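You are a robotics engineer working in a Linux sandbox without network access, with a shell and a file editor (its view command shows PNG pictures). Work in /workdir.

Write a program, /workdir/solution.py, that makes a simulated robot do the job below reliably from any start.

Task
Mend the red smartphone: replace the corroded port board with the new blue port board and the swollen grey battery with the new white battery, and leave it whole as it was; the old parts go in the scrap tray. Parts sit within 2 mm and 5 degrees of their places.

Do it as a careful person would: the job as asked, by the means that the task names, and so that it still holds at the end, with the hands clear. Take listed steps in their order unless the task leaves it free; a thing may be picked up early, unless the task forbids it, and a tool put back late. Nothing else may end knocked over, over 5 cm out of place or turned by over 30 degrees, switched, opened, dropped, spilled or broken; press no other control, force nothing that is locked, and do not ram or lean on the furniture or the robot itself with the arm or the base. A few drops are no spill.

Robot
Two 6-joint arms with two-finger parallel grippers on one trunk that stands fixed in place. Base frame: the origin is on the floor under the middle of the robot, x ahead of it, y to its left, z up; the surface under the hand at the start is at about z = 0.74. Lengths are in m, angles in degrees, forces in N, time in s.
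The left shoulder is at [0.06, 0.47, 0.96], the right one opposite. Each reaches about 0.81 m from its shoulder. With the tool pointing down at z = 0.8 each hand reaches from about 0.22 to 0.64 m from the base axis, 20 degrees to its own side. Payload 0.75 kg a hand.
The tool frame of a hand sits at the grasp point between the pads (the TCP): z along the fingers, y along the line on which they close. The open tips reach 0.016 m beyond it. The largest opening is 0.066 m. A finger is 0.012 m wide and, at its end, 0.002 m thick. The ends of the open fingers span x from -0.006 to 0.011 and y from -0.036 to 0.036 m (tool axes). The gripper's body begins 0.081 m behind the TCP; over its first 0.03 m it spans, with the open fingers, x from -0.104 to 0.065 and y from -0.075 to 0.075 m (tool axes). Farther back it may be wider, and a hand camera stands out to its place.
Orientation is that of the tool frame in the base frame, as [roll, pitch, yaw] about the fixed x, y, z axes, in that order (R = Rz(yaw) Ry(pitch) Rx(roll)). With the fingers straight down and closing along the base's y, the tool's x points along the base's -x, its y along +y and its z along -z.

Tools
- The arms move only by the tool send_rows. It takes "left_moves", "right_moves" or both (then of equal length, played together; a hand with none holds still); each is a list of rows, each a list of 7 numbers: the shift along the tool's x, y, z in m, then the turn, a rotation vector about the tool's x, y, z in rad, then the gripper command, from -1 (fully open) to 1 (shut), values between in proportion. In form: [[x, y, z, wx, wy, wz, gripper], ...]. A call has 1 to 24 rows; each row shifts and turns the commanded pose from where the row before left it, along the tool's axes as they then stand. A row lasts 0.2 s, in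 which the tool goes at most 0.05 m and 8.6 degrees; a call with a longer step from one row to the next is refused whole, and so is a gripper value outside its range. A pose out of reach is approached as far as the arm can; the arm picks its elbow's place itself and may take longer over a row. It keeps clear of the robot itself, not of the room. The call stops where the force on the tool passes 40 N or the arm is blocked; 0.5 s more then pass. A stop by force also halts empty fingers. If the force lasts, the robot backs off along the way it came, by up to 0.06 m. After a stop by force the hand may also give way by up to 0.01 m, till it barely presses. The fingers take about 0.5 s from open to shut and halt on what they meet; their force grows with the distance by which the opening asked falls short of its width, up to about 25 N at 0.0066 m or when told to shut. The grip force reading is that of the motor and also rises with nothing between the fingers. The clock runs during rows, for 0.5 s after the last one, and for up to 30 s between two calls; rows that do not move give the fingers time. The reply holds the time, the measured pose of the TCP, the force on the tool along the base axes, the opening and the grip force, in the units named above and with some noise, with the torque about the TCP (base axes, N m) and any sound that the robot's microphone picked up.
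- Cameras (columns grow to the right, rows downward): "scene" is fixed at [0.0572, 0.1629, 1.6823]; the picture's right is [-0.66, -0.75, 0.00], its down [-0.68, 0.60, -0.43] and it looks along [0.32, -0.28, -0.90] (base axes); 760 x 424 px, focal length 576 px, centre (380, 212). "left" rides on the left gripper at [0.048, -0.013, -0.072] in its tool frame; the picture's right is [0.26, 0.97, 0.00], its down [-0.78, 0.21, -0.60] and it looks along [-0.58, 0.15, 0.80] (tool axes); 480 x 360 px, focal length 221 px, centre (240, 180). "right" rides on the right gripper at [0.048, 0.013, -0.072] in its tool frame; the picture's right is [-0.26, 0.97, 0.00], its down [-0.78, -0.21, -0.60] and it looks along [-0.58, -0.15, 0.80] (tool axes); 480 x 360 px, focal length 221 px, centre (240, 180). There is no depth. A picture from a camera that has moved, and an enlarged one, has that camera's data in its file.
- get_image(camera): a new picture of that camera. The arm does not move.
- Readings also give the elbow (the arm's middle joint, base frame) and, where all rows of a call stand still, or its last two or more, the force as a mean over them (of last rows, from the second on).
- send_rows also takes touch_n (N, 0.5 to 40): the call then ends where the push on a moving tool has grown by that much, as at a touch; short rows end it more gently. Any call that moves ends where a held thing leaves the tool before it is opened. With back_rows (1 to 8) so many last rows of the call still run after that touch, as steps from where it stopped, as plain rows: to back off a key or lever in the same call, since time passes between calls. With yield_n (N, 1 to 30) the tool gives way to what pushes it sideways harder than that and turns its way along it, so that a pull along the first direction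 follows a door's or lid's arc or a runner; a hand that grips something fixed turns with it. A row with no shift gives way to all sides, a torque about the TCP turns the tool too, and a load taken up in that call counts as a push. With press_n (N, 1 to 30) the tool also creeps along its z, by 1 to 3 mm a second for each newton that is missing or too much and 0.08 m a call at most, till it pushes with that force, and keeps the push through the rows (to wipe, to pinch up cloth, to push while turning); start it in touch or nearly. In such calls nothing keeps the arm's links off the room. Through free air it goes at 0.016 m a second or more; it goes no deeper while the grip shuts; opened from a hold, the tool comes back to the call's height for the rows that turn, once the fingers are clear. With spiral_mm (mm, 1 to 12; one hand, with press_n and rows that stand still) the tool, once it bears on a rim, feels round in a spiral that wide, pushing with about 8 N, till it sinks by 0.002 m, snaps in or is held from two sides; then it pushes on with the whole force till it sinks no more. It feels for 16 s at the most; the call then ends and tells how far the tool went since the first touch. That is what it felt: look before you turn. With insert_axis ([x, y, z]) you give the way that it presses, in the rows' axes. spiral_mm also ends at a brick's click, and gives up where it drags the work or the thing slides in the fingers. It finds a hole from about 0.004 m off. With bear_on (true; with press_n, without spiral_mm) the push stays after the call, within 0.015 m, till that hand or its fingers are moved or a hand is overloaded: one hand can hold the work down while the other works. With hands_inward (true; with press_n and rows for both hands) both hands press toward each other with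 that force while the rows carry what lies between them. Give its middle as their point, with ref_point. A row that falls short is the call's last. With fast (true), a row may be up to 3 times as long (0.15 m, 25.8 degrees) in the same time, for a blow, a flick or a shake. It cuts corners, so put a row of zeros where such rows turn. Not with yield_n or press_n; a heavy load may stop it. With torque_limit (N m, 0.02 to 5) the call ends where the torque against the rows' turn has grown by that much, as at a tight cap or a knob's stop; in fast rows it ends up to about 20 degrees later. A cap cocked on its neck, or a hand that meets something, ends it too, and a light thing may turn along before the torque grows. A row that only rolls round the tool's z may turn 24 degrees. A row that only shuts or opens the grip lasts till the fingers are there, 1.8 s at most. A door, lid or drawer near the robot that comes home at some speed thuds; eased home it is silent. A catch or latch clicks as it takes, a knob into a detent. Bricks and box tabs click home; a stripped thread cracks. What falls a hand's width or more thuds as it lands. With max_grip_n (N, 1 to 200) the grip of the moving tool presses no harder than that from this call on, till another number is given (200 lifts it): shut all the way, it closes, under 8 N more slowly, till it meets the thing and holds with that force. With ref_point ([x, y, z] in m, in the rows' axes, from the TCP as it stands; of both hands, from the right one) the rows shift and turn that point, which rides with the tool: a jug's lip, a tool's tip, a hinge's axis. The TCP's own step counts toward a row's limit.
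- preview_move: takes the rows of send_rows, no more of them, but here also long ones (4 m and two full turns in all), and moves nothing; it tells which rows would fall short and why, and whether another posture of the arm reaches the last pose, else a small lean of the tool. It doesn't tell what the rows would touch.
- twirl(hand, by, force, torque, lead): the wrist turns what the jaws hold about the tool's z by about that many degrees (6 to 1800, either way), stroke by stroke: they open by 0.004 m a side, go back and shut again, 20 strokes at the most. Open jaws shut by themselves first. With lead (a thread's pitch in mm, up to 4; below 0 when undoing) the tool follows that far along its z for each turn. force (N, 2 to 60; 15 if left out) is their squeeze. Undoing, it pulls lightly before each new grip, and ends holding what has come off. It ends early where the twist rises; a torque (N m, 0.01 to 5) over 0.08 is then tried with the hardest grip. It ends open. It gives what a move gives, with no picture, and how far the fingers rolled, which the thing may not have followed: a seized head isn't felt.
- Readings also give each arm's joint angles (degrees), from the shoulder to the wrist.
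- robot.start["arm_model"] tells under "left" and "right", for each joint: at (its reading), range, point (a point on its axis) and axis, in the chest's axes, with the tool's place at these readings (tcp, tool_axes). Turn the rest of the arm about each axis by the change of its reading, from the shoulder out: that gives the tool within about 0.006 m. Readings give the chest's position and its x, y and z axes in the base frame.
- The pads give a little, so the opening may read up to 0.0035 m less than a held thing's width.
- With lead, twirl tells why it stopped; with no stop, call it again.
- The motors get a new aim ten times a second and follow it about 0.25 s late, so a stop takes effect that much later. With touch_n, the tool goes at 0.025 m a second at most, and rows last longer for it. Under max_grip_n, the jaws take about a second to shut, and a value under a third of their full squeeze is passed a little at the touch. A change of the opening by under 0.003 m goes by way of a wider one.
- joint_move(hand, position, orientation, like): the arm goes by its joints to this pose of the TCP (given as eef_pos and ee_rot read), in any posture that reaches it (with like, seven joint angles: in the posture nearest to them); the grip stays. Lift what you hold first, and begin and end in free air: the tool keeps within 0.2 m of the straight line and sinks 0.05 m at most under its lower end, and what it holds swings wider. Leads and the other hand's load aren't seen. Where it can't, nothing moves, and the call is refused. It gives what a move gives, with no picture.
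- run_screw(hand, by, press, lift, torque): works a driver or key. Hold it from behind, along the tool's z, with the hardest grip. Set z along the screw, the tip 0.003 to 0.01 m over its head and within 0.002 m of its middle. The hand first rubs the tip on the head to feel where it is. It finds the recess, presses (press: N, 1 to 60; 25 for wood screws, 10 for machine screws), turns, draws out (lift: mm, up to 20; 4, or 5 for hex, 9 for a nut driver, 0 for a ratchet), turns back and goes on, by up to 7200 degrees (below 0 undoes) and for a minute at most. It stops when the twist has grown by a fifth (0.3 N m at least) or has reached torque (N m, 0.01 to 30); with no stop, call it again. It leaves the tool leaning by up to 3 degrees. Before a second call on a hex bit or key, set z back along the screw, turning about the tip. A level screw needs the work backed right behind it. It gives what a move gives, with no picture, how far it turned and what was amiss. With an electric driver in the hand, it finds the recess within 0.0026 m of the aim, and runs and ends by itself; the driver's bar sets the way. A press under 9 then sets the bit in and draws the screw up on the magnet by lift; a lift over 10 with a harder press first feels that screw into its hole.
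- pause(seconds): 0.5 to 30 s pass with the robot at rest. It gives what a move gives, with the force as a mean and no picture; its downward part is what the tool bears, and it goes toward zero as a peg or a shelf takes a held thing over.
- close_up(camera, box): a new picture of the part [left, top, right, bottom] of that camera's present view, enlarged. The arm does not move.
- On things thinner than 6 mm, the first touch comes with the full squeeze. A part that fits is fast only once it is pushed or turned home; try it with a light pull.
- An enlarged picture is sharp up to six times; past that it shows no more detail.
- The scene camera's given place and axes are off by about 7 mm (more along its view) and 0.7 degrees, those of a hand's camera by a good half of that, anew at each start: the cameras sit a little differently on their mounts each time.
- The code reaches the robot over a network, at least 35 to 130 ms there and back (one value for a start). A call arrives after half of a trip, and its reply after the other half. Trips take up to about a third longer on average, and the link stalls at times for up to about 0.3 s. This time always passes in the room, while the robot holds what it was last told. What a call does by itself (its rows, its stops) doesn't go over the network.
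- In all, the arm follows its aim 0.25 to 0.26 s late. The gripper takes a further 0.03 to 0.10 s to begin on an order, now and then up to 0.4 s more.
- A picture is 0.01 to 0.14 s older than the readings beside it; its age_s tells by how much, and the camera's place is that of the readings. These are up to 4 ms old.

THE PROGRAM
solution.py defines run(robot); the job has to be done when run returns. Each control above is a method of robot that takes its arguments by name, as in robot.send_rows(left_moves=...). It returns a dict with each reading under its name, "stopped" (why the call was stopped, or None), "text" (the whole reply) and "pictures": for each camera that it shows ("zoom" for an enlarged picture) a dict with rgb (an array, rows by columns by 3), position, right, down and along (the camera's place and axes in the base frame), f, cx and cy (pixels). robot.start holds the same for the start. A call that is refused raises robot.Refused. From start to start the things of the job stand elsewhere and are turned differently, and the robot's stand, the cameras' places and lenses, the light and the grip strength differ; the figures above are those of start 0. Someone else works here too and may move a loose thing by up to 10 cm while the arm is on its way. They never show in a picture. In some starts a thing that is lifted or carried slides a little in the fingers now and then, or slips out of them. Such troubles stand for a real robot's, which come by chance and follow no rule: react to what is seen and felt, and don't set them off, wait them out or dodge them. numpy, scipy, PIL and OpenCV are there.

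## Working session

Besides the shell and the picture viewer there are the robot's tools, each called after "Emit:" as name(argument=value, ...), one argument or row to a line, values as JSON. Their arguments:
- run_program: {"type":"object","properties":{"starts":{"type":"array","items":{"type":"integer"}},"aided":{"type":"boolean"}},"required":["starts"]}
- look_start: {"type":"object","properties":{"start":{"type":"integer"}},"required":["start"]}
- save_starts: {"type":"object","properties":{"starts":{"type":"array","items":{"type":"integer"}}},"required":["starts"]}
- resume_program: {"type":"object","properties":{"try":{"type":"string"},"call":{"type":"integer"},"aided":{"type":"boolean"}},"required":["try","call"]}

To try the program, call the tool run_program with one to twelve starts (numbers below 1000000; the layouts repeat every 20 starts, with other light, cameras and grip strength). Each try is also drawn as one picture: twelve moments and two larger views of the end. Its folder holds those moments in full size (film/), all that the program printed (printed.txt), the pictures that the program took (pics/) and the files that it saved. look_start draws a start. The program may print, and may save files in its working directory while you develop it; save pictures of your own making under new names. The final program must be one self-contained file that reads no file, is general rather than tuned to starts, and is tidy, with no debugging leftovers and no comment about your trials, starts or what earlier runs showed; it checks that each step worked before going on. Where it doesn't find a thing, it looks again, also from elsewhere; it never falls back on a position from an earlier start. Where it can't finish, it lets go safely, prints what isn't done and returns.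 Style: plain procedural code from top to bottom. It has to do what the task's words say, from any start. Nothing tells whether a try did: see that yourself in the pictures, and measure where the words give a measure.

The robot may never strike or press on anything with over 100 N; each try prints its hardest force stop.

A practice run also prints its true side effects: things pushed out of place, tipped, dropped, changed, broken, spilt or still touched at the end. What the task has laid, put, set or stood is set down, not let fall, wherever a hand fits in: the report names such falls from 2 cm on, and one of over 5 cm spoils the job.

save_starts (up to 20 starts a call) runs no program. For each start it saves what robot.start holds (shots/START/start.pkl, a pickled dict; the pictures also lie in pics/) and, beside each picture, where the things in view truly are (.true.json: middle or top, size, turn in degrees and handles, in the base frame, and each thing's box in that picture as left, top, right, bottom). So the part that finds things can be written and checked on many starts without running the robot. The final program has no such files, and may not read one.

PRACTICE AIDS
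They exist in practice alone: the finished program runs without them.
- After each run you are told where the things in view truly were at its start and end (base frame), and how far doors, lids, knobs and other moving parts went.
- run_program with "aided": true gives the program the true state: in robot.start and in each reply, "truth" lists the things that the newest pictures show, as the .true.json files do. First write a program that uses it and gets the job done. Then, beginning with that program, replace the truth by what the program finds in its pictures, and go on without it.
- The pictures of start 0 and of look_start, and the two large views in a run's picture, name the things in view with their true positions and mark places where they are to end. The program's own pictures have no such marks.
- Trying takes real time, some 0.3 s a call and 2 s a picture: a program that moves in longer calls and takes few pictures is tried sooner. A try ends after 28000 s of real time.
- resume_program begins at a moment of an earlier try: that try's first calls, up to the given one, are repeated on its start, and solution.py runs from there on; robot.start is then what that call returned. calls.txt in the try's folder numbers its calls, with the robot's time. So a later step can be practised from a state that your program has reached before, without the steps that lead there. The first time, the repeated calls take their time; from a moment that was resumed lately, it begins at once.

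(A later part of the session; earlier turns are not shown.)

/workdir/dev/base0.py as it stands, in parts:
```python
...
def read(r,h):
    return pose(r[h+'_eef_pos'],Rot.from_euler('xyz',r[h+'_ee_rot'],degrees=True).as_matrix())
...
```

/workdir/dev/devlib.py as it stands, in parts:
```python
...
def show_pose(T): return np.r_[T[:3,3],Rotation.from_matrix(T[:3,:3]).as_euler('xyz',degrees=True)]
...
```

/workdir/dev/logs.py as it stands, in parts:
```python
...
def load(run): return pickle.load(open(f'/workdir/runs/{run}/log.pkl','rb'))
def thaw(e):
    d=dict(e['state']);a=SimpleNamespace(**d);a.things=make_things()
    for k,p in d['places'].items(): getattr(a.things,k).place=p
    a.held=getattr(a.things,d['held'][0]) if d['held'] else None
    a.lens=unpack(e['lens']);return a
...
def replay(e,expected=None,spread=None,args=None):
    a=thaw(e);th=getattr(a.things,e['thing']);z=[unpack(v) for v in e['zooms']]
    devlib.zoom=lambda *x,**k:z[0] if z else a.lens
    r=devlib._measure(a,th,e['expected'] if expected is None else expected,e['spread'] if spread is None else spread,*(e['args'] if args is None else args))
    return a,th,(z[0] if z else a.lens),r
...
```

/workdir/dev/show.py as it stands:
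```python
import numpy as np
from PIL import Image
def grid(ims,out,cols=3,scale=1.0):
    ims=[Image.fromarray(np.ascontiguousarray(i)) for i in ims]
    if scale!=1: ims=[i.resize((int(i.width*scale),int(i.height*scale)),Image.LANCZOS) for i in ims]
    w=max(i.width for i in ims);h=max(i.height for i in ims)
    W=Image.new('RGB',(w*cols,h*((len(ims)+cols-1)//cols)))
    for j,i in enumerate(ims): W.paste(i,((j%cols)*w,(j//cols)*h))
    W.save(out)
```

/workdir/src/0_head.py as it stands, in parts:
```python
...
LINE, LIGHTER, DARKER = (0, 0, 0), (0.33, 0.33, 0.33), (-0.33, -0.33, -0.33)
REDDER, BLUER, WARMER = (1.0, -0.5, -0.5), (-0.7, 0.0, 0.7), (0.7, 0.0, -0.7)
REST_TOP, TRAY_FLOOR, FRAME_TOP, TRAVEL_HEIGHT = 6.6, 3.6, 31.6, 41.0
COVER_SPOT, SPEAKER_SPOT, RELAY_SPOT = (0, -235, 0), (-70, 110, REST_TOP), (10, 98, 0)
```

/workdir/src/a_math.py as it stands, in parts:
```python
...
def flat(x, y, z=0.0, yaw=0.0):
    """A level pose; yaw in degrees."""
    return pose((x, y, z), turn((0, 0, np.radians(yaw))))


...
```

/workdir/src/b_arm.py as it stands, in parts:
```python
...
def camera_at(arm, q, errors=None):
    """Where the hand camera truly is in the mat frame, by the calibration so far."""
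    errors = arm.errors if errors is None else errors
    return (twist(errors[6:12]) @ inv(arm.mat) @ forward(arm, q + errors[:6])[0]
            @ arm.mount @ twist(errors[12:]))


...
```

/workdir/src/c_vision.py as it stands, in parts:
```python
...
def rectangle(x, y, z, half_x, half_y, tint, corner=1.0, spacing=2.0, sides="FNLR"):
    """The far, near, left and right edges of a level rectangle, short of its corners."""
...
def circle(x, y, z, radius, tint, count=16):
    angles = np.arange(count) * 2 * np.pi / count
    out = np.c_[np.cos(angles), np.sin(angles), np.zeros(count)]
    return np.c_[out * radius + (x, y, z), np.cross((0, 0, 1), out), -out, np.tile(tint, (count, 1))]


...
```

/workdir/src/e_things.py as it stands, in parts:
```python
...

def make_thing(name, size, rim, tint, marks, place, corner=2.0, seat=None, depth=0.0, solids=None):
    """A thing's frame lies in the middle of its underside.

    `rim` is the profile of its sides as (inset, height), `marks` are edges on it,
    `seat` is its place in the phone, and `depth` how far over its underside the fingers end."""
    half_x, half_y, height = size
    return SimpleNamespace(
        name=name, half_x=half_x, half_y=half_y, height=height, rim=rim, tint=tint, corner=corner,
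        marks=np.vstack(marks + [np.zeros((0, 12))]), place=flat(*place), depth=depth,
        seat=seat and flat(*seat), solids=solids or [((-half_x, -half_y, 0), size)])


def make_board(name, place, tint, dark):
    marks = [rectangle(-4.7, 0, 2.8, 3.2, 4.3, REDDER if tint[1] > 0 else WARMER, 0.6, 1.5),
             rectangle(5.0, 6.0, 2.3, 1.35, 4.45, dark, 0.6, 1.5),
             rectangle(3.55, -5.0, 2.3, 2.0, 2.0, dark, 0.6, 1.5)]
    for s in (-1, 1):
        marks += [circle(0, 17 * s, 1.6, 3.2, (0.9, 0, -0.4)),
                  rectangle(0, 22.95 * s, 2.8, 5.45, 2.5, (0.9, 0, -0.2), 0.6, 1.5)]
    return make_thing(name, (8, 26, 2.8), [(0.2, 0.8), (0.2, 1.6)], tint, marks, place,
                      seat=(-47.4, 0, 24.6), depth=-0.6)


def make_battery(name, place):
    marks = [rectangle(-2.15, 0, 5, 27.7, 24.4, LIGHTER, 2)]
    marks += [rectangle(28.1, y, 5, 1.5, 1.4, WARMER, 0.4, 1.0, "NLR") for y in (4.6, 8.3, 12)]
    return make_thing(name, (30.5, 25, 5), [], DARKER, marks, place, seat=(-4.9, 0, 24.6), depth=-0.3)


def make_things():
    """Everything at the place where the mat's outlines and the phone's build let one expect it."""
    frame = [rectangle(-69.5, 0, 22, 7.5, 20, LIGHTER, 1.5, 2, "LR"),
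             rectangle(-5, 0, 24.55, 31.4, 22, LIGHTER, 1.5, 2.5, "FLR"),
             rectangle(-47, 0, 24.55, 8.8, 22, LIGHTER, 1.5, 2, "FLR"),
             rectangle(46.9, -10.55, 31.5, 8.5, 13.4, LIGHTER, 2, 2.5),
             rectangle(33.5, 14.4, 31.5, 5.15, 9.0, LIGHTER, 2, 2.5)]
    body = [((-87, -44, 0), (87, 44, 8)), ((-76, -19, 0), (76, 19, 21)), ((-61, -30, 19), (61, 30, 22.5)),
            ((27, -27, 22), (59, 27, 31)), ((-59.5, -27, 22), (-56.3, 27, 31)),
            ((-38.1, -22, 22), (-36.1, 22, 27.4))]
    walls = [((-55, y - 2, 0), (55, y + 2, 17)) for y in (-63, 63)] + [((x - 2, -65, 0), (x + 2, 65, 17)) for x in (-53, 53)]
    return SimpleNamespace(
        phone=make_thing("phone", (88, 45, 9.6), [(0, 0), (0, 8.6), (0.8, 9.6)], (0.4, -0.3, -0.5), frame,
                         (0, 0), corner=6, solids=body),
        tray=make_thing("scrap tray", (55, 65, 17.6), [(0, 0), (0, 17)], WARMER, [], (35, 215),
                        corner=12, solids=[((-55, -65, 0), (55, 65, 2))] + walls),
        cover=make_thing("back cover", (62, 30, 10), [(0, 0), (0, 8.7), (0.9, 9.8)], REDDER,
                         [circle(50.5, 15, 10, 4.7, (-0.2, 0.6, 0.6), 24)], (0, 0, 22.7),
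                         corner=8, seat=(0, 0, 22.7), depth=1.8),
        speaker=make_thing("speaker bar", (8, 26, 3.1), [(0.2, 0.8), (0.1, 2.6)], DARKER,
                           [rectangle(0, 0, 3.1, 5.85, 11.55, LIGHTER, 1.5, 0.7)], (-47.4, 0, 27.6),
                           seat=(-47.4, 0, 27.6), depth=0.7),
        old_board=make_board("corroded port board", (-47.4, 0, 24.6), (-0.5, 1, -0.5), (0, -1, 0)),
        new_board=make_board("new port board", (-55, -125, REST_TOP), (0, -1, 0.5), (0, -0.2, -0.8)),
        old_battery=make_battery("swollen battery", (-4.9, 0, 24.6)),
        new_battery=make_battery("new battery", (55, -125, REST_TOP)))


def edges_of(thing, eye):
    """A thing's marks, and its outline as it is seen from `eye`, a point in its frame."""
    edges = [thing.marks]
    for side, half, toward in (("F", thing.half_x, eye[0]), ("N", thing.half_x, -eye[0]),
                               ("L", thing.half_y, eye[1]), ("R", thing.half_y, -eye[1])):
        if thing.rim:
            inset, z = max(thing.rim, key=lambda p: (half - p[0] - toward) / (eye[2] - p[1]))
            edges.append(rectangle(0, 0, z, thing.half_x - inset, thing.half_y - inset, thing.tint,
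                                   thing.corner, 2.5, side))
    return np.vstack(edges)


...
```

```bash
cd /workdir; ls shots/0 shots/0/pics; python3 - <<'E'
import cv2
im=cv2.imread('/workdir/shots/1/pics/'+sorted(__import__('os').listdir('/workdir/shots/1/pics'))[0]) 
import glob
print(glob.glob('/workdir/runs/00[1-4]*/pics/*zoom*.png')[:20])
E
cat shots/0/pics/*scene*.true.json | head -120
```

```text
shots/0:
pics
start.pkl

shots/0/pics:
000_left.json
000_left.png
000_left.true.json
000_right.json
000_right.png
000_right.true.json
000_scene.json
000_scene.png
000_scene.true.json
['/workdir/runs/004_start9/pics/300_zoom.png', '/workdir/runs/004_start9/pics/297_zoom.png', '/workdir/runs/004_start9/pics/299_zoom.png', '/workdir/runs/004_start9/pics/301_zoom.png', '/workdir/runs/004_start9/pics/298_zoom.png', '/workdir/runs/003_start2/pics/104_zoom.png', '/workdir/runs/003_start2/pics/109_zoom.png', '/workdir/runs/003_start2/pics/096_zoom.png', '/workdir/runs/003_start2/pics/100_zoom.png', '/workdir/runs/002_start2/pics/004_zoom.png', '/workdir/runs/002_start2/pics/008_zoom.png', '/workdir/runs/002_start2/pics/005_zoom.png', '/workdir/runs/002_start2/pics/007_zoom.png', '/workdir/runs/002_start2/pics/001_zoom.png', '/workdir/runs/002_start2/pics/006_zoom.png', '/workdir/runs/002_start2/pics/003_zoom.png', '/workdir/runs/002_start2/pics/002_zoom.png', '/workdir/runs/004_start2/pics/296_zoom.png', '/workdir/runs/004_start2/pics/297_zoom.png', '/workdir/runs/004_start2/pics/295_zoom.png']
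{"time_s": 0.0, "things": [{"name": "new blue port board", "centre": [0.308, -0.125, 0.756], "size": [0.052, 0.016, 0.003], "yaw": -90.0, "tilt": 0, "foot_top_z": [0.755, 0.758], "box": [398, 229, 426, 253]}, {"name": "new white battery", "centre": [0.418, -0.125, 0.757], "size": [0.05, 0.061, 0.005], "yaw": -90.0, "tilt": 0, "foot_top_z": [0.755, 0.76], "box": [350, 179, 392, 218]}, {"name": "red back cover", "centre": [0.363, 0.0, 0.776], "size": [0.06, 0.124, 0.01], "yaw": -90.0, "tilt": 0, "foot_top_z": [0.771, 0.781], "box": [301, 224, 372, 297]}, {"name": "scrap tray", "top": [0.398, 0.215, 0.752], "size": [0.12, 0.1], "yaw": -90.0}, {"name": "scrap tray", "centre": [0.398, 0.215, 0.757], "size": [0.13, 0.11, 0.018], "yaw": -90.0, "tilt": 0, "foot_top_z": [0.748, 0.766], "box": [185, 283, 272, 382]}, {"name": "clamped phone", "centre": [0.363, 0.0, 0.764], "size": [0.09, 0.176, 0.031], "yaw": -90.0, "tilt": 0, "foot_top_z": [0.748, 0.779], "box": [288, 214, 390, 318]}, {"name": "blue work board", "centre": [0.363, 0.0, 0.747], "size": [0.64, 0.27, 0.015], "yaw": -90.0, "tilt": 0, "foot_top_z": [0.74, 0.755], "box": [173, 120, 521, 424]}, {"name": "repair leaflet", "centre": [0.653, -0.074, 0.873], "size": [0.42, 0.193, 0.265], "yaw": -87.0, "tilt": 0, "foot_top_z": [0.74, 1.005], "box": [103, 0, 384, 203]}]}
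```

```bash
cd /workdir; python3 - <<'E'
import cv2,glob,numpy as np
ims=[cv2.imread(f) for f in sorted(glob.glob('/workdir/runs/002_start2/pics/00[1-8]_zoom.png'))]
print([i.shape for i in ims])
ims=[cv2.resize(i,(500,330)) for i in ims]
cv2.imwrite('pics/a.png',np.vstack([np.hstack(ims[:4]),np.hstack(ims[4:8])]))
E
```

```text
[(424, 760, 3), (424, 760, 3), (424, 760, 3), (424, 760, 3), (424, 760, 3), (424, 760, 3), (424, 760, 3), (424, 760, 3)]
```

View /workdir/pics/a.png

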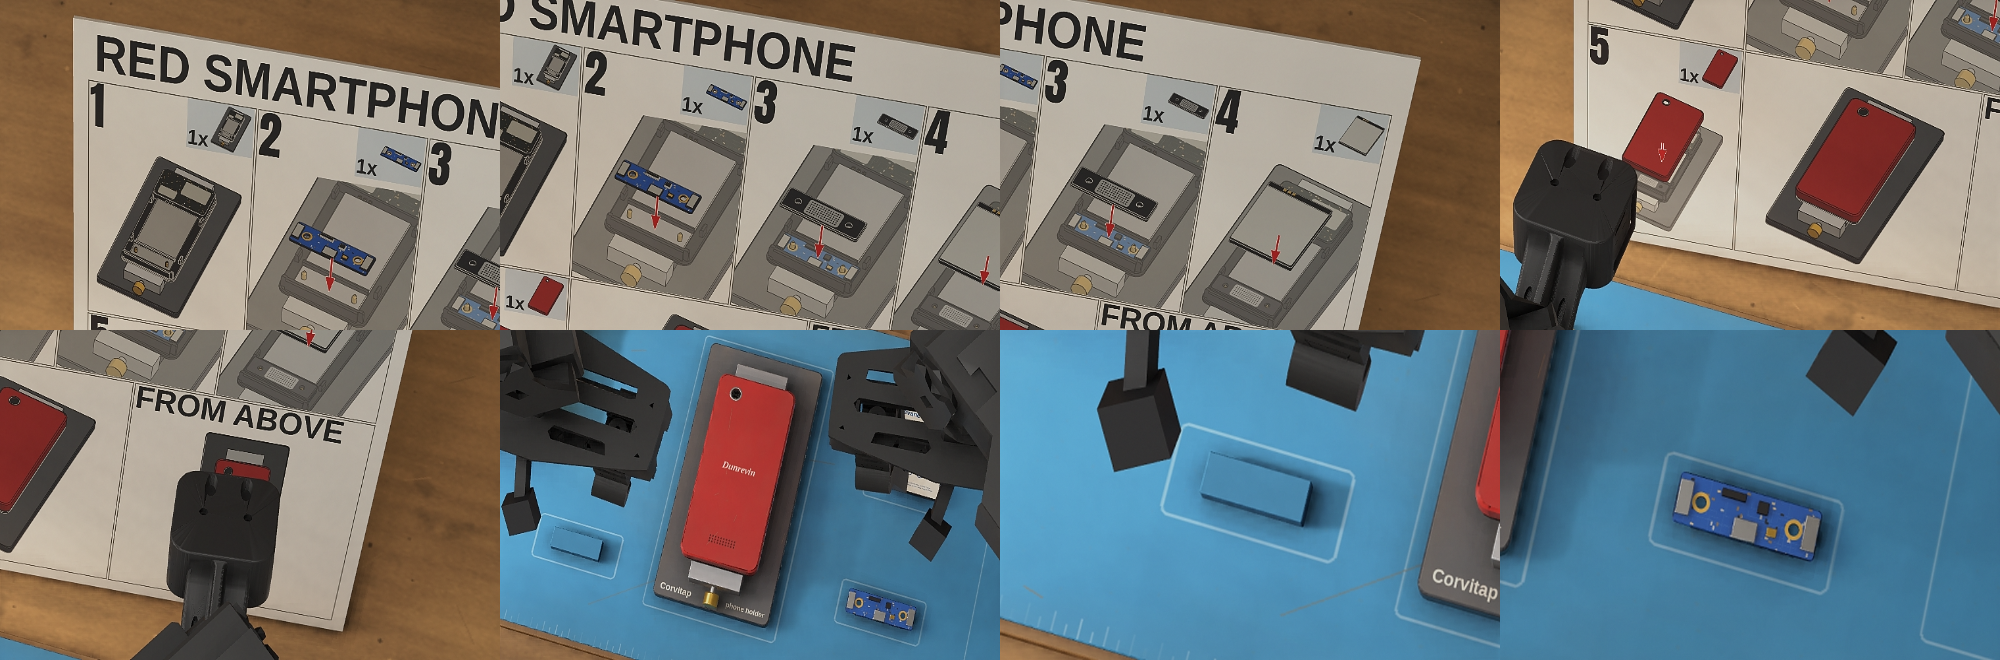

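```bash
cd /workdir/dev; python3 - <<'E'
from logs import *
st=pickle.load(open('/workdir/shots/0/start.pkl','rb'))
print(st['arm_model']['right']['range'],st['arm_model']['right']['at']); print([k for k in st])
for run in ['015_start2','015_start4','015_start7','015_start9']:
    L=load(run);last=None
    for i,e in enumerate(L):
        if e['kind']=='measure' and e['state']['held']==[e['thing']]:
            a=thaw(e);tip=e['T']@a.tip
            g0=inv(a.grip); g1=inv(e['pose'])@tip
            print(run,i,e['thing'],'tip in part: before',g0[:3,3],'seen',g1[:3,3],'w',round(a.width,1))
E
```

```text
[[-175.0, 175.0], [-104.0, 70.0], [0.0, 0.0], [2.0, 178.0], [-175.0, 175.0], [-105.0, 126.0], [-175.0, 175.0]] [41.01, 9.21, 0.0, 84.54, 0.03, 87.38, 40.71]
['stopped', 'text', 'clock', 'left_eef_pos', 'left_ee_rot', 'left_ft_force', 'left_torque', 'left_width', 'left_gripper_force', 'left_joint angles', 'left_elbow', 'right_eef_pos', 'right_ee_rot', 'right_ft_force', 'right_torque', 'right_width', 'right_gripper_force', 'right_joint angles', 'right_elbow', 'chest position', 'chest axes', 'pictures', 'arm_model']
015_start2 13 cover tip in part: before [-0.1  -0.02  2.46] seen [0.22 0.14 2.27] w 58.7
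015_start2 16 cover tip in part: before [0.22 0.14 2.27] seen [0.08 0.21 2.35] w 58.7
015_start2 30 old_battery tip in part: before [-0.51  0.   -0.22] seen [-1.16 -0.13 -0.18] w 48.9
015_start2 35 old_battery tip in part: before [-1.16 -0.13 -0.18] seen [-1.2  -0.13 -0.12] w 48.9
015_start2 45 speaker tip in part: before [0.03 0.01 1.07] seen [-0.32  0.15  2.33] w 50.4
015_start4 13 cover tip in part: before [-0.8  -0.05  1.89] seen [-1.04  0.2   2.31] w 58.7
015_start4 16 cover tip in part: before [-1.04  0.2   2.31] seen [-1.    0.21  2.37] w 58.7
015_start4 31 old_battery tip in part: before [ 0.3  -0.   -0.49] seen [ 0.72 -0.13  0.57] w 48.8
015_start4 36 old_battery tip in part: before [ 0.72 -0.13  0.57] seen [ 0.66 -0.13  0.7 ] w 48.8
015_start4 47 speaker tip in part: before [-0.64 -0.    0.35] seen [-0.46 -0.08  0.47] w 50.9
015_start4 50 speaker tip in part: before [-0.46 -0.08  0.47] seen [-0.38 -0.06  0.41] w 50.9
015_start4 60 old_board tip in part: before [-0.07 -0.   -0.78] seen [ 0.09 -0.07 -0.69] w 50.5
015_start4 65 old_board tip in part: before [ 0.09 -0.07 -0.69] seen [-0.08 -0.08 -0.59] w 50.5
015_start4 73 new_board tip in part: before [ 1.43 -0.01  0.02] seen [ 0.54  0.26 -0.23] w 50.7
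015_start4 77 new_board tip in part: before [ 0.54  0.26 -0.23] seen [ 0.55  0.26 -0.23] w 50.7
015_start4 80 new_board tip in part: before [ 0.55  0.26 -0.23] seen [ 0.57  0.26 -0.26] w 50.7
015_start4 89 speaker tip in part: before [-0.33  0.    0.06] seen [-0.91  0.28  0.17] w 50.7
015_start4 93 speaker tip in part: before [-0.91  0.28  0.17] seen [-0.93  0.28  0.19] w 50.7
015_start4 96 speaker tip in part: before [-0.93  0.28  0.19] seen [-0.92  0.27  0.17] w 50.7
015_start4 105 new_battery tip in part: before [ 0.37 -0.   -0.04] seen [0.79 0.25 0.25] w 48.7
015_start4 109 new_battery tip in part: before [0.79 0.25 0.25] seen [0.8  0.25 0.2 ] w 48.7
015_start4 112 new_battery tip in part: before [0.8  0.25 0.2 ] seen [0.8  0.25 0.2 ] w 48.7
015_start4 122 cover tip in part: before [ 0.78 -0.03  1.69] seen [0.37 0.27 1.49] w 58.7
015_start4 126 cover tip in part: before [0.37 0.27 1.49] seen [0.74 0.24 1.35] w 58.7
015_start4 129 cover tip in part: before [0.74 0.24 1.35] seen [0.41 0.26 1.42] w 58.7
015_start7 13 cover tip in part: before [-0.52 -0.01  3.31] seen [-0.63  0.2   3.31] w 58.7
015_start7 16 cover tip in part: before [-0.63  0.2   3.31] seen [-0.71  0.21  4.1 ] w 58.7
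015_start7 30 old_battery tip in part: before [0.84 0.   1.93] seen [ 1.57 -0.39  1.8 ] w 49.0
015_start7 35 old_battery tip in part: before [ 1.57 -0.39  1.8 ] seen [ 0.66 -0.2   2.69] w 49.0
015_start7 46 speaker tip in part: before [0.3  0.01 2.91] seen [-0.18 -0.16  0.81] w 51.1
015_start7 49 speaker tip in part: before [-0.18 -0.16  0.81] seen [-0.12 -0.15  0.77] w 51.1
015_start7 59 old_board tip in part: before [-0.82  0.   -0.33] seen [-0.31 -0.18 -1.1 ] w 50.7
015_start7 64 old_board tip in part: before [-0.31 -0.18 -1.1 ] seen [-0.52 -0.18 -1.02] w 50.7
015_start7 72 new_board tip in part: before [-1.09  0.   -0.61] seen [-0.27  0.15 -0.22] w 50.7
015_start7 76 new_board tip in part: before [-0.27  0.15 -0.22] seen [-0.29  0.15 -0.17] w 50.7
015_start7 79 new_board tip in part: before [-0.29  0.15 -0.17] seen [-0.27  0.15 -0.18] w 50.7
015_start7 88 speaker tip in part: before [-0.99 -0.    0.45] seen [-0.39 -0.14  0.33] w 51.0
015_start7 92 speaker tip in part: before [-0.39 -0.14  0.33] seen [-0.41 -0.15  0.41] w 51.0
015_start7 95 speaker tip in part: before [-0.41 -0.15  0.41] seen [-0.4  -0.15  0.4 ] w 51.0
015_start7 104 new_battery tip in part: before [0.8  0.   0.61] seen [0.66 0.15 0.96] w 48.9
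015_start7 108 new_battery tip in part: before [0.66 0.15 0.96] seen [0.64 0.14 0.99] w 48.9
015_start7 111 new_battery tip in part: before [0.64 0.14 0.99] seen [0.68 0.16 0.92] w 48.9
015_start7 121 cover tip in part: before [ 0.89 -0.04  4.55] seen [0.29 0.24 3.75] w 58.7
015_start7 124 cover tip in part: before [0.29 0.24 3.75] seen [-0.42  0.17  3.88] w 58.7
015_start7 127 cover tip in part: before [-0.42  0.17  3.88] seen [0.12 0.18 3.8 ] w 58.7
015_start9 13 cover tip in part: before [-0.38 -0.05  1.76] seen [-0.45  0.19  1.78] w 58.6
015_start9 16 cover tip in part: before [-0.45  0.19  1.78] seen [-0.45  0.21  1.84] w 58.6
015_start9 26 old_battery tip in part: before [0.66 0.01 0.36] seen [0.26 0.15 0.54] w 48.7
015_start9 29 old_battery tip in part: before [0.26 0.15 0.54] seen [0.26 0.16 0.58] w 48.7
015_start9 45 old_battery tip in part: before [-0.61 -0.    1.76] seen [-1.05 -0.26  1.48] w 48.9
015_start9 50 old_battery tip in part: before [-1.05 -0.26  1.48] seen [-1.09 -0.25  1.54] w 48.9
015_start9 60 speaker tip in part: before [-0.01 -0.01  0.58] seen [0.33 0.21 0.1 ] w 50.9
015_start9 63 speaker tip in part: before [0.33 0.21 0.1 ] seen [ 0.4   0.17 -0.03] w 50.9
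015_start9 73 old_board tip in part: before [-0.06 -0.   -0.42] seen [ 0.77  0.12 -0.37] w 50.8
015_start9 76 old_board tip in part: before [ 0.77  0.12 -0.37] seen [ 0.79  0.1  -0.37] w 50.8
015_start9 84 old_board tip in part: before [0.87 0.   3.31] seen [-0.09 -0.18  1.35] w 51.0
015_start9 89 old_board tip in part: before [-0.09 -0.18  1.35] seen [-0.2  -0.19  1.47] w 51.0
015_start9 97 new_board tip in part: before [ 0.52  0.   -0.16] seen [ 0.4   0.12 -0.4 ] w 50.9
015_start9 101 new_board tip in part: before [ 0.4   0.12 -0.4 ] seen [ 0.42  0.11 -0.48] w 50.9
015_start9 104 new_board tip in part: before [ 0.42  0.11 -0.48] seen [ 0.44  0.1  -0.51] w 50.9
015_start9 113 speaker tip in part: before [0.27 0.03 2.42] seen [-0.48  0.18  1.5 ] w 50.7
015_start9 117 speaker tip in part: before [-0.48  0.18  1.5 ] seen [-0.47  0.17  1.47] w 50.7
015_start9 120 speaker tip in part: before [-0.47  0.17  1.47] seen [-0.46  0.17  1.44] w 50.7
015_start9 129 new_battery tip in part: before [-1.61 -0.   -0.57] seen [-0.4   0.15 -0.65] w 48.8
015_start9 133 new_battery tip in part: before [-0.4   0.15 -0.65] seen [-0.35  0.15 -0.72] w 48.8
015_start9 136 new_battery tip in part: before [-0.35  0.15 -0.72] seen [-0.35  0.15 -0.73] w 48.8
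015_start9 146 cover tip in part: before [ 0.82 -0.02  1.29] seen [0.42 0.17 1.15] w 58.8
015_start9 150 cover tip in part: before [0.42 0.17 1.15] seen [0.49 0.15 1.06] w 58.8
015_start9 153 cover tip in part: before [0.49 0.15 1.06] seen [0.37 0.14 1.12] w 58.8
```

```bash
cd /workdir/dev; sed -n 100,110p ../runs/015_start2/calls.txt | cut -c1-200; python3 - <<'E'
from logs import *
for run,i0,i1 in [('015_start2',43,45),('015_start7',44,46),('015_start9',82,84),('015_start9',111,113)]:
    L=load(run);G=pickle.load(open(f'/workdir/runs/{run}/lag.pkl','rb'))
    a=thaw(L[i0]);P=L[i0]['pose'];print(run,L[i0]['thing'],L[i0]['n'],L[i1]['n'],show_pose(P))
    k=[j for j,g in enumerate(G) if np.allclose(g['q0'],a.q,atol=1e-4)][0]
    for g in G[k:k+16]:
        f=lambda q:show_pose(camera_at(a,q)@a.tip)[:3]-P[:3,3]
        print(' from',f(g['q0']),'want',f(g['path'][-1]),'got',f(g['q']),'dq',np.degrees(g['q']-g['path'][-1]),g['held'])
        if g['held']: break
E
```

```text
100 92.4 s send_rows
101 93.8 s send_rows
102 93.9 s get_image
103 94.1 s close_up
104 95.3 s send_rows
105 96.9 s send_rows
106 98.1 s send_rows
107 99.7 s send_rows
108 101.2 s send_rows
109 102.7 s send_rows
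110 102.7 s get_image
015_start2 speaker 103 111 [-47.15   0.1   27.84   0.63  -0.1    0.15]
 from [ 0.94 -0.18  9.67] want [-0.01 -0.01  6.82] got [ 0.46 -0.01  8.02] dq [-0.04  0.02 -0.28 -0.02  0.35 -0.01] False
 from [ 0.46 -0.01  8.02] want [-0.   0.   0.7] got [ 0.26 -0.05  1.47] dq [-0.04 -0.1   0.03  0.06 -0.01 -0.18] False
 from [ 0.26 -0.05  1.47] want [0.   0.01 0.7 ] got [ 0.05 -0.91  1.19] dq [ 0.03 -0.06  0.02  0.05 -0.2  -0.01] False
 from [ 0.03 -0.47  1.07] want [ 0.03 -0.47  9.07] got [ 0.66 -1.41  8.05] dq [ 0.01  0.4  -0.58 -0.06  0.26  0.07] True
015_start7 speaker 105 121 [-47.05   0.17  27.78   0.39  -0.27   0.2 ]
 from [-1.11 -0.07 10.57] want [-0.06  0.03  7.17] got [ 0.46 -1.03  8.39] dq [ 0.03 -0.15  0.07 -0.05 -0.28  0.28] False
 from [ 0.46 -1.03  8.39] want [-0.04  0.02  7.14] got [-0.27  1.41  5.64] dq [-0.01 -0.12  0.53 -0.15 -0.27 -0.04] False
 from [-0.27  1.41  5.64] want [-0.04  0.03  7.17] got [-1.26  0.04  5.48] dq [-0.01 -0.01  0.34  0.31 -0.26 -0.04] False
 from [-1.26  0.04  5.48] want [ 0.15 -0.25  7.52] got [-1.34  0.58  5.7 ] dq [ 0.02  0.02  0.31  0.15 -0.01  0.05] False
 from [-1.34  0.58  5.7 ] want [ 0.35 -0.52  7.89] got [-0.37 -0.28  9.88] dq [-0.01 -0.09 -0.22  0.17  0.54 -0.02] False
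 from [-0.37 -0.28  9.88] want [-0.04  0.02  7.16] got [ 0.67 -0.51  9.2 ] dq [-0.   -0.25  0.11 -0.07 -0.17  0.04] False
 from [ 0.67 -0.51  9.2 ] want [-0.17  0.19  6.45] got [-1.35  2.06  3.84] dq [ 0.02  0.39 -0.27 -0.09  0.63  0.1 ] False
 from [-1.35  2.06  3.84] want [-0.02 -0.01  7.09] got [-0.29  0.57  6.32] dq [ 0.   -0.04  0.22 -0.04 -0.1  -0.01] False
 from [-0.29  0.57  6.32] want [-0.    0.    1.05] got [-0.79  1.14  0.32] dq [ 0.08 -0.01  0.17 -0.24  0.16  0.23] False
 from [-0.79  1.14  0.32] want [-0.03  0.    1.06] got [-0.07  0.16  0.2 ] dq [-0.   -0.03  0.22 -0.01 -0.23 -0.01] False
 from [-0.07  0.16  0.2 ] want [-0.01 -0.02  1.05] got [-0.17  0.28  0.7 ] dq [-0.01  0.07 -0.08  0.01  0.14 -0.01] False
 from [0.28 0.08 2.91] want [ 0.28  0.08 10.91] got [0.22 0.52 7.82] dq [-0.01  0.38 -0.16 -0.03 -0.01 -0.26] True
015_start9 old_board 194 206 [ 9.98 99.58  0.11  0.06  1.3  -0.14]
 from [ 1.1  -0.22  9.02] want [0.   0.01 6.77] got [0.98 0.31 7.15] dq [-0.03 -0.04  0.01 -0.18 -0.06 -0.02] False
 from [0.98 0.31 7.15] want [0.01 0.02 7.1 ] got [0.1  0.32 6.68] dq [ 0.01  0.03  0.03 -0.1  -0.02  0.06] False
 from [0.1  0.32 6.68] want [-0.    0.    0.95] got [-0.06 -0.41  1.52] dq [ 0.    0.12 -0.36  0.09  0.3  -0.16] False
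 from [-0.06 -0.41  1.52] want [-0.01 -0.01  0.95] got [-0.16 -0.4   1.52] dq [ 0.01 -0.02 -0.07  0.07  0.06  0.01] False
 from [-0.16 -0.4   1.52] want [-0.02 -0.01  0.95] got [-0.68  0.39  0.23] dq [ 0.03  0.19 -0.25  0.    0.35  0.06] False
 from [-0.68  0.39  0.23] want [-0.02 -0.02  0.95] got [0.21 0.73 0.39] dq [ 0.   -0.09  0.29 -0.18 -0.19 -0.01] False
 from [0.21 0.73 0.39] want [-0.01 -0.    0.95] got [-0.02 -0.38  1.31] dq [ 0.01  0.09 -0.26  0.04  0.19  0.03] False
 from [ 0.94 -1.17  3.29] want [ 0.94 -1.17 11.29] got [ 0.04 -1.59  8.39] dq [ 0.02  0.53 -0.5   0.2   0.23  0.04] True
015_start9 speaker 267 278 [-69.11 111.1    7.86   0.67  -0.08  -0.08]
 from [ 0.27 -0.53  9.04] want [ 0.01 -0.06  6.81] got [ 0.63 -0.23  6.44] dq [-0.02  0.12 -0.16 -0.13  0.08  0.06] False
 from [ 0.63 -0.23  6.44] want [-0.  -0.   0.7] got [ 0.36 -0.1   2.73] dq [-0.09 -0.23  0.04  0.13  0.13 -0.12] False
 from [ 0.36 -0.1   2.73] want [ 0.02 -0.04  0.7 ] got [-0.23 -0.44  1.94] dq [ 0.05 -0.2   0.15 -0.15  0.09  0.06] False
 from [-0.23 -0.44  1.94] want [-0.14 -0.25  0.03] got [-0.6  -0.85 -0.88] dq [-0.01  0.21 -0.22  0.05  0.34 -0.04] False
 from [-0.6  -0.85 -0.88] want [ 0.   -0.01  0.7 ] got [-0.14  0.26  0.09] dq [-0.05  0.12 -0.11  0.2   0.02  0.  ] False
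 from [-0.14  0.26  0.09] want [0.16 0.21 1.37] got [-0.13  0.36  0.49] dq [ 0.01  0.11 -0.05  0.08 -0.03  0.01] False
 from [0.27 0.13 2.42] want [ 0.27  0.13 10.42] got [ 0.05 -0.15  9.58] dq [-0.    0.26 -0.34  0.02  0.37 -0.03] True
```

```bash
cd /workdir; cp -r src dev/src_015; python3 - <<'E'
import re
def sub(path,old,new):
    s=open(path).read(); assert s.count(old)==1,(path,old,s.count(old)); open(path,'w').write(s.replace(old,new))
p='src/e_things.py'
sub(p,'''def make_thing(name, size, rim, tint, marks, place, corner=2.0, seat=None, depth=0.0, solids=None):
    """A thing's frame lies in the middle of its underside.

    `rim` is the profile of its sides as (inset, height), `marks` are edges on it,
    `seat` is its place in the phone, and `depth` how far over its underside the fingers end."""
''','''def make_thing(name, size, rim, tint, marks, place, corner=2.0, solids=None,
               seat=None, aside=None, depth=0.0, snaps=False):
    """A thing's frame lies in the middle of its underside.

    `rim` is the profile of its sides as (inset, height) and `marks` are edges on it.
    A part has a `seat` in the phone and a spot `aside` on the mat; `depth` is how far
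    over its underside the fingers end, and `snaps` whether it latches in its seat."""
''')
sub(p,'''        seat=seat and flat(*seat), solids=solids or [((-half_x, -half_y, 0), size)])''',
'''        seat=seat and flat(*seat), aside=aside and flat(*aside), snaps=snaps, latched=snaps,
        solids=solids or [((-half_x, -half_y, 0), size)])''')
sub(p,'def make_board(name, place, tint, dark):','def make_board(name, place, aside, tint, dark):')
sub(p,'seat=(-47.4, 0, 24.6), depth=-0.6)','seat=BOARD_SEAT, aside=aside, depth=-0.6)')
sub(p,'def make_battery(name, place):','def make_battery(name, place, aside):')
sub(p,'''    return make_thing(name, (30.5, 25, 5), [], DARKER, marks, place, seat=(-4.9, 0, 24.6), depth=-0.3)''',
'''    return make_thing(name, (30.5, 25, 5), [], DARKER, marks, place, seat=BATTERY_SEAT, aside=aside, depth=-0.3)''')
s=open(p).read()
a=s.index('    frame = [rectangle(-69.5');b=s.index('    body = [')
s=s[:a]+'''    frame = [rectangle(-69.5, 0, 22.9, 7.5, 19.8, LIGHTER, 1.5, 2, "LR"),
             rectangle(-4.5, 0, 24.55, 31.4, 22, LIGHTER, 1.5, 2.5, "FLR"),
             rectangle(-47, 0, 24.55, 8.8, 22, LIGHTER, 1.5, 2, "FLR"),
             rectangle(47.1, -10.7, 31.3, 8.6, 13.5, LIGHTER, 2, 2.5),
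             rectangle(33.7, 14.3, 31.35, 5.4, 9.0, LIGHTER, 2, 2.5)]
'''+s[b:]
a=s.index('        phone=make_thing(');b=s.index('def edges_of')
s=s[:a]+'''        phone=make_thing("phone", (88, 45, 9.6), [(0.1, 6), (0, 9.15), (1.0, 9.95)], (0.4, -0.3, -0.5), frame,
                         (0, 0), corner=6, solids=body),
        tray=make_thing("scrap tray", (55, 65, 17.6), [(0, 0), (0, 17)], WARMER, [], (35, 215),
                        corner=12, solids=[((-55, -65, 0), (55, 65, 2))] + walls),
        cover=make_thing("back cover", (61.8, 29.85, 9.8), [(0.5, 0), (0, 8.4), (0.95, 9.6)], REDDER,
                         [circle(49.8, 15, 9.9, 4.75, (-0.2, 0.6, 0.6), 24)], COVER_SEAT,
                         corner=8, seat=COVER_SEAT, aside=COVER_SPOT, depth=1.5, snaps=True),
        speaker=make_thing("speaker bar", (8, 26, 3.1), [(0.2, 0.8), (0.1, 2.6)], DARKER,
                           [rectangle(0, 0, 3.1, 5.85, 11.55, LIGHTER, 1.5, 0.7)], SPEAKER_SEAT,
                           seat=SPEAKER_SEAT, aside=SPEAKER_REST, depth=0.2, snaps=True),
        old_board=make_board("corroded port board", BOARD_SEAT, RELAY_SPOT, (-0.5, 1, -0.5), (0, -1, 0)),
        new_board=make_board("new port board", BOARD_REST, BOARD_REST, (0, -1, 0.5), (0, -0.2, -0.8)),
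        old_battery=make_battery("swollen battery", BATTERY_SEAT, RELAY_SPOT),
        new_battery=make_battery("new battery", BATTERY_REST, BATTERY_REST))


'''+s[b:]
open(p,'w').write(s)
sub('src/0_head.py','''COVER_SPOT, SPEAKER_SPOT, RELAY_SPOT = (0, -235, 0), (-70, 110, REST_TOP), (10, 98, 0)
''','''COVER_SPOT, RELAY_SPOT = (0, -235, 0), (10, 98, 0)
SPEAKER_REST, BOARD_REST, BATTERY_REST = (-70, 110, 7.3), (-55, -125, REST_TOP), (55, -125, REST_TOP)
BOARD_SEAT, SPEAKER_SEAT = (-47.4, 0, 24.6), (-47.4, 0, 27.6)
BATTERY_SEAT, COVER_SEAT = (-4.9, 0, 24.6), (0, 0, 23.3)
''')
E
cat > dev/recheck.py <<'E'
from logs import *
import collections
rows=collections.defaultdict(list)
for run in sys.argv[1:]:
    L=load(run)
    for i,e in enumerate(L):
        if e['kind']!='measure' or i==0: continue
        if e['thing']=='phone':
            a,th,v,r=replay(e,expected=np.eye(4),args=(0,0,1))
            cov=abs(a.things.cover.place[1,3])<20
            key='phone'+('_cover' if cov else '')+('_held' if a.held is not None else '')+('_near' if (e['T']@a.tip)[0,3]<-30 else '')
        else:
            if e['state']['held']==[e['thing']] or len(e['args']): continue
            a,th,v,r=replay(e)
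            if r is None: continue
            key=e['thing']+('_in' if abs(r[1,3])<20 else '_out')
            if 'old' in key and 'out' in key or key=='tray': continue
        if r is not None: rows[key].append(np.r_[show_pose(r),a.seen.good,a.seen.share])
for k,v in sorted(rows.items()):
    v=np.array(v);print(f'{k:18s}',len(v),np.median(v,0),'sd',v.std(0)[:6])
E
cd dev; python3 recheck.py 015_start2 015_start4 015_start7 015_start9
```

```text
cover_in           11 [  0.4    0.23  23.26  -0.14   0.21  -0.08 122.     0.98] sd [0.38 0.13 0.4  0.41 0.41 0.14]
cover_out          10 [  -0.84 -234.23    0.08   -0.26    0.13    0.26  123.      1.  ] sd [1.01 0.66 0.07 0.16 0.18 0.17]
new_battery_in     3 [ -4.38   0.5   24.83  -0.07   0.14  -0.15 102.     0.89] sd [0.1  0.3  0.12 0.01 0.03 0.35]
new_battery_out    6 [  55.26 -124.84    6.57    0.16    0.01    0.06  104.      0.91] sd [0.05 0.04 0.12 0.03 0.02 0.03]
new_board_in       3 [-46.93   0.58  24.96   0.02  -0.64  -0.13 110.     0.86] sd [0.16 0.53 0.02 0.14 1.03 0.26]
new_board_out      6 [ -54.79 -124.79    6.82    0.27   -0.88    0.1   126.5     0.83] sd [0.03 0.05 0.06 0.09 0.38 0.04]
old_battery_in     8 [ -5.16   0.15  25.09   0.13   0.13   0.07 100.5    0.89] sd [0.48 0.17 0.48 0.14 0.41 0.09]
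old_board_in       6 [-47.39   0.18  25.11   0.07   0.19   0.01 106.     0.83] sd [0.19 0.46 0.05 0.18 0.16 0.08]
phone              11 [  0.32   0.17   0.03   0.01   0.26  -0.02 101.     1.  ] sd [0.25 0.27 0.25 0.13 0.11 0.07]
phone_cover        11 [  0.33   0.21  -0.08  -0.03   0.32  -0.   107.     1.  ] sd [0.27 0.11 0.09 0.16 0.07 0.06]
phone_held         10 [ 0.09  0.24  0.05 -0.01  0.14 -0.12 79.5   0.99] sd [0.26 0.17 0.12 0.07 0.11 0.12]
phone_held_near    12 [  0.     0.25   0.04  -0.07   0.25  -0.03 237.     1.  ] sd [0.07 0.17 0.05 0.05 0.03 0.1 ]
phone_near         20 [ -0.01   0.15   0.08  -0.11   0.25   0.02 258.5    1.  ] sd [0.17 0.32 0.15 0.09 0.06 0.09]
speaker_in         11 [-47.07   0.17  27.75   0.39  -0.32   0.15  87.     0.76] sd [1.14 0.34 0.68 0.71 3.49 0.39]
speaker_out        9 [-70.13 110.95   7.38   0.41   0.03   0.09 128.     0.98] sd [0.75 0.45 0.18 0.53 0.13 0.16]
tray_out           7 [ 34.68 215.77  -0.76  -0.17   0.49   0.07 104.     1.  ] sd [1.1  1.06 0.42 0.21 0.53 0.13]
```

```bash
cd /workdir; ls -la src runs | tail -25; tail -8 src/0_head.py; grep -n "aside\|latched" src/*.py | cut -c1-140
```

```text
drwxr-xr-x  4 agent agent 4096 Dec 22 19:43 010_start6
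drwxr-xr-x  4 agent agent 4096 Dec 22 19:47 011_start1
drwxr-xr-x  4 agent agent 4096 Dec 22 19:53 012_start1
drwxr-xr-x  4 agent agent 4096 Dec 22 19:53 012_start3
drwxr-xr-x  4 agent agent 4096 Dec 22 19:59 013_start2
drwxr-xr-x  4 agent agent 4096 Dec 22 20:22 014_start2
drwxr-xr-x  4 agent agent 4096 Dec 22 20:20 014_start4
drwxr-xr-x  4 agent agent 4096 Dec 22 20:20 014_start7
drwxr-xr-x  4 agent agent 4096 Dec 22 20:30 015_start2
drwxr-xr-x  4 agent agent 4096 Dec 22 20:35 015_start4
drwxr-xr-x  4 agent agent 4096 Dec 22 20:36 015_start7
drwxr-xr-x  4 agent agent 4096 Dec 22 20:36 015_start9

src:
total 72
drwxr-xr-x 2 agent agent  4096 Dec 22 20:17 .
drwxr-xr-x 8 agent agent  4096 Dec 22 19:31 ..
-rw-r--r-- 1 agent agent  1777 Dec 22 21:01 0_head.py
-rw-r--r-- 1 agent agent  1664 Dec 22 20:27 a_math.py
-rw-r--r-- 1 agent agent  8862 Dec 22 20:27 b_arm.py
-rw-r--r-- 1 agent agent  9880 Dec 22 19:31 c_vision.py
-rw-r--r-- 1 agent agent  4673 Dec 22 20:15 d_locate.py
-rw-r--r-- 1 agent agent  8093 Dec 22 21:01 e_things.py
-rw-r--r-- 1 agent agent 10952 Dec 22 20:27 f_moves.py
-rw-r--r-- 1 agent agent  2341 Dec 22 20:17 g_job.py
            (-69.9, 110.25, 14.75, 32.8), (0, -234.8, 74.6, 41.65)]
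LINE, LIGHTER, DARKER = (0, 0, 0), (0.33, 0.33, 0.33), (-0.33, -0.33, -0.33)
REDDER, BLUER, WARMER = (1.0, -0.5, -0.5), (-0.7, 0.0, 0.7), (0.7, 0.0, -0.7)
REST_TOP, TRAY_FLOOR, FRAME_TOP, TRAVEL_HEIGHT = 6.6, 3.6, 31.6, 41.0
COVER_SPOT, RELAY_SPOT = (0, -235, 0), (10, 98, 0)
SPEAKER_REST, BOARD_REST, BATTERY_REST = (-70, 110, 7.3), (-55, -125, REST_TOP), (55, -125, REST_TOP)
BOARD_SEAT, SPEAKER_SEAT = (-47.4, 0, 24.6), (-47.4, 0, 27.6)
BATTERY_SEAT, COVER_SEAT = (-4.9, 0, 24.6), (0, 0, 23.3)
src/e_things.py:4:               seat=None, aside=None, depth=0.0, snaps=False):
src/e_things.py:8:    A part has a `seat` in the phone and a spot `aside` on the mat; `depth` is how far
src/e_things.py:14:        seat=seat and flat(*seat), aside=aside and flat(*aside), snaps=snaps, latched=snaps,
src/e_things.py:18:def make_board(name, place, aside, tint, dark):
src/e_things.py:26:                      seat=BOARD_SEAT, aside=aside, depth=-0.6)
src/e_things.py:29:def make_battery(name, place, aside):
src/e_things.py:32:    return make_thing(name, (30.5, 25, 5), [], DARKER, marks, place, seat=BATTERY_SEAT, aside=aside, depth=-0.3)
src/e_things.py:53:                         corner=8, seat=COVER_SEAT, aside=COVER_SPOT, depth=1.5, snaps=True),
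src/e_things.py:56:                           seat=SPEAKER_SEAT, aside=SPEAKER_REST, depth=0.2, snaps=True),
```

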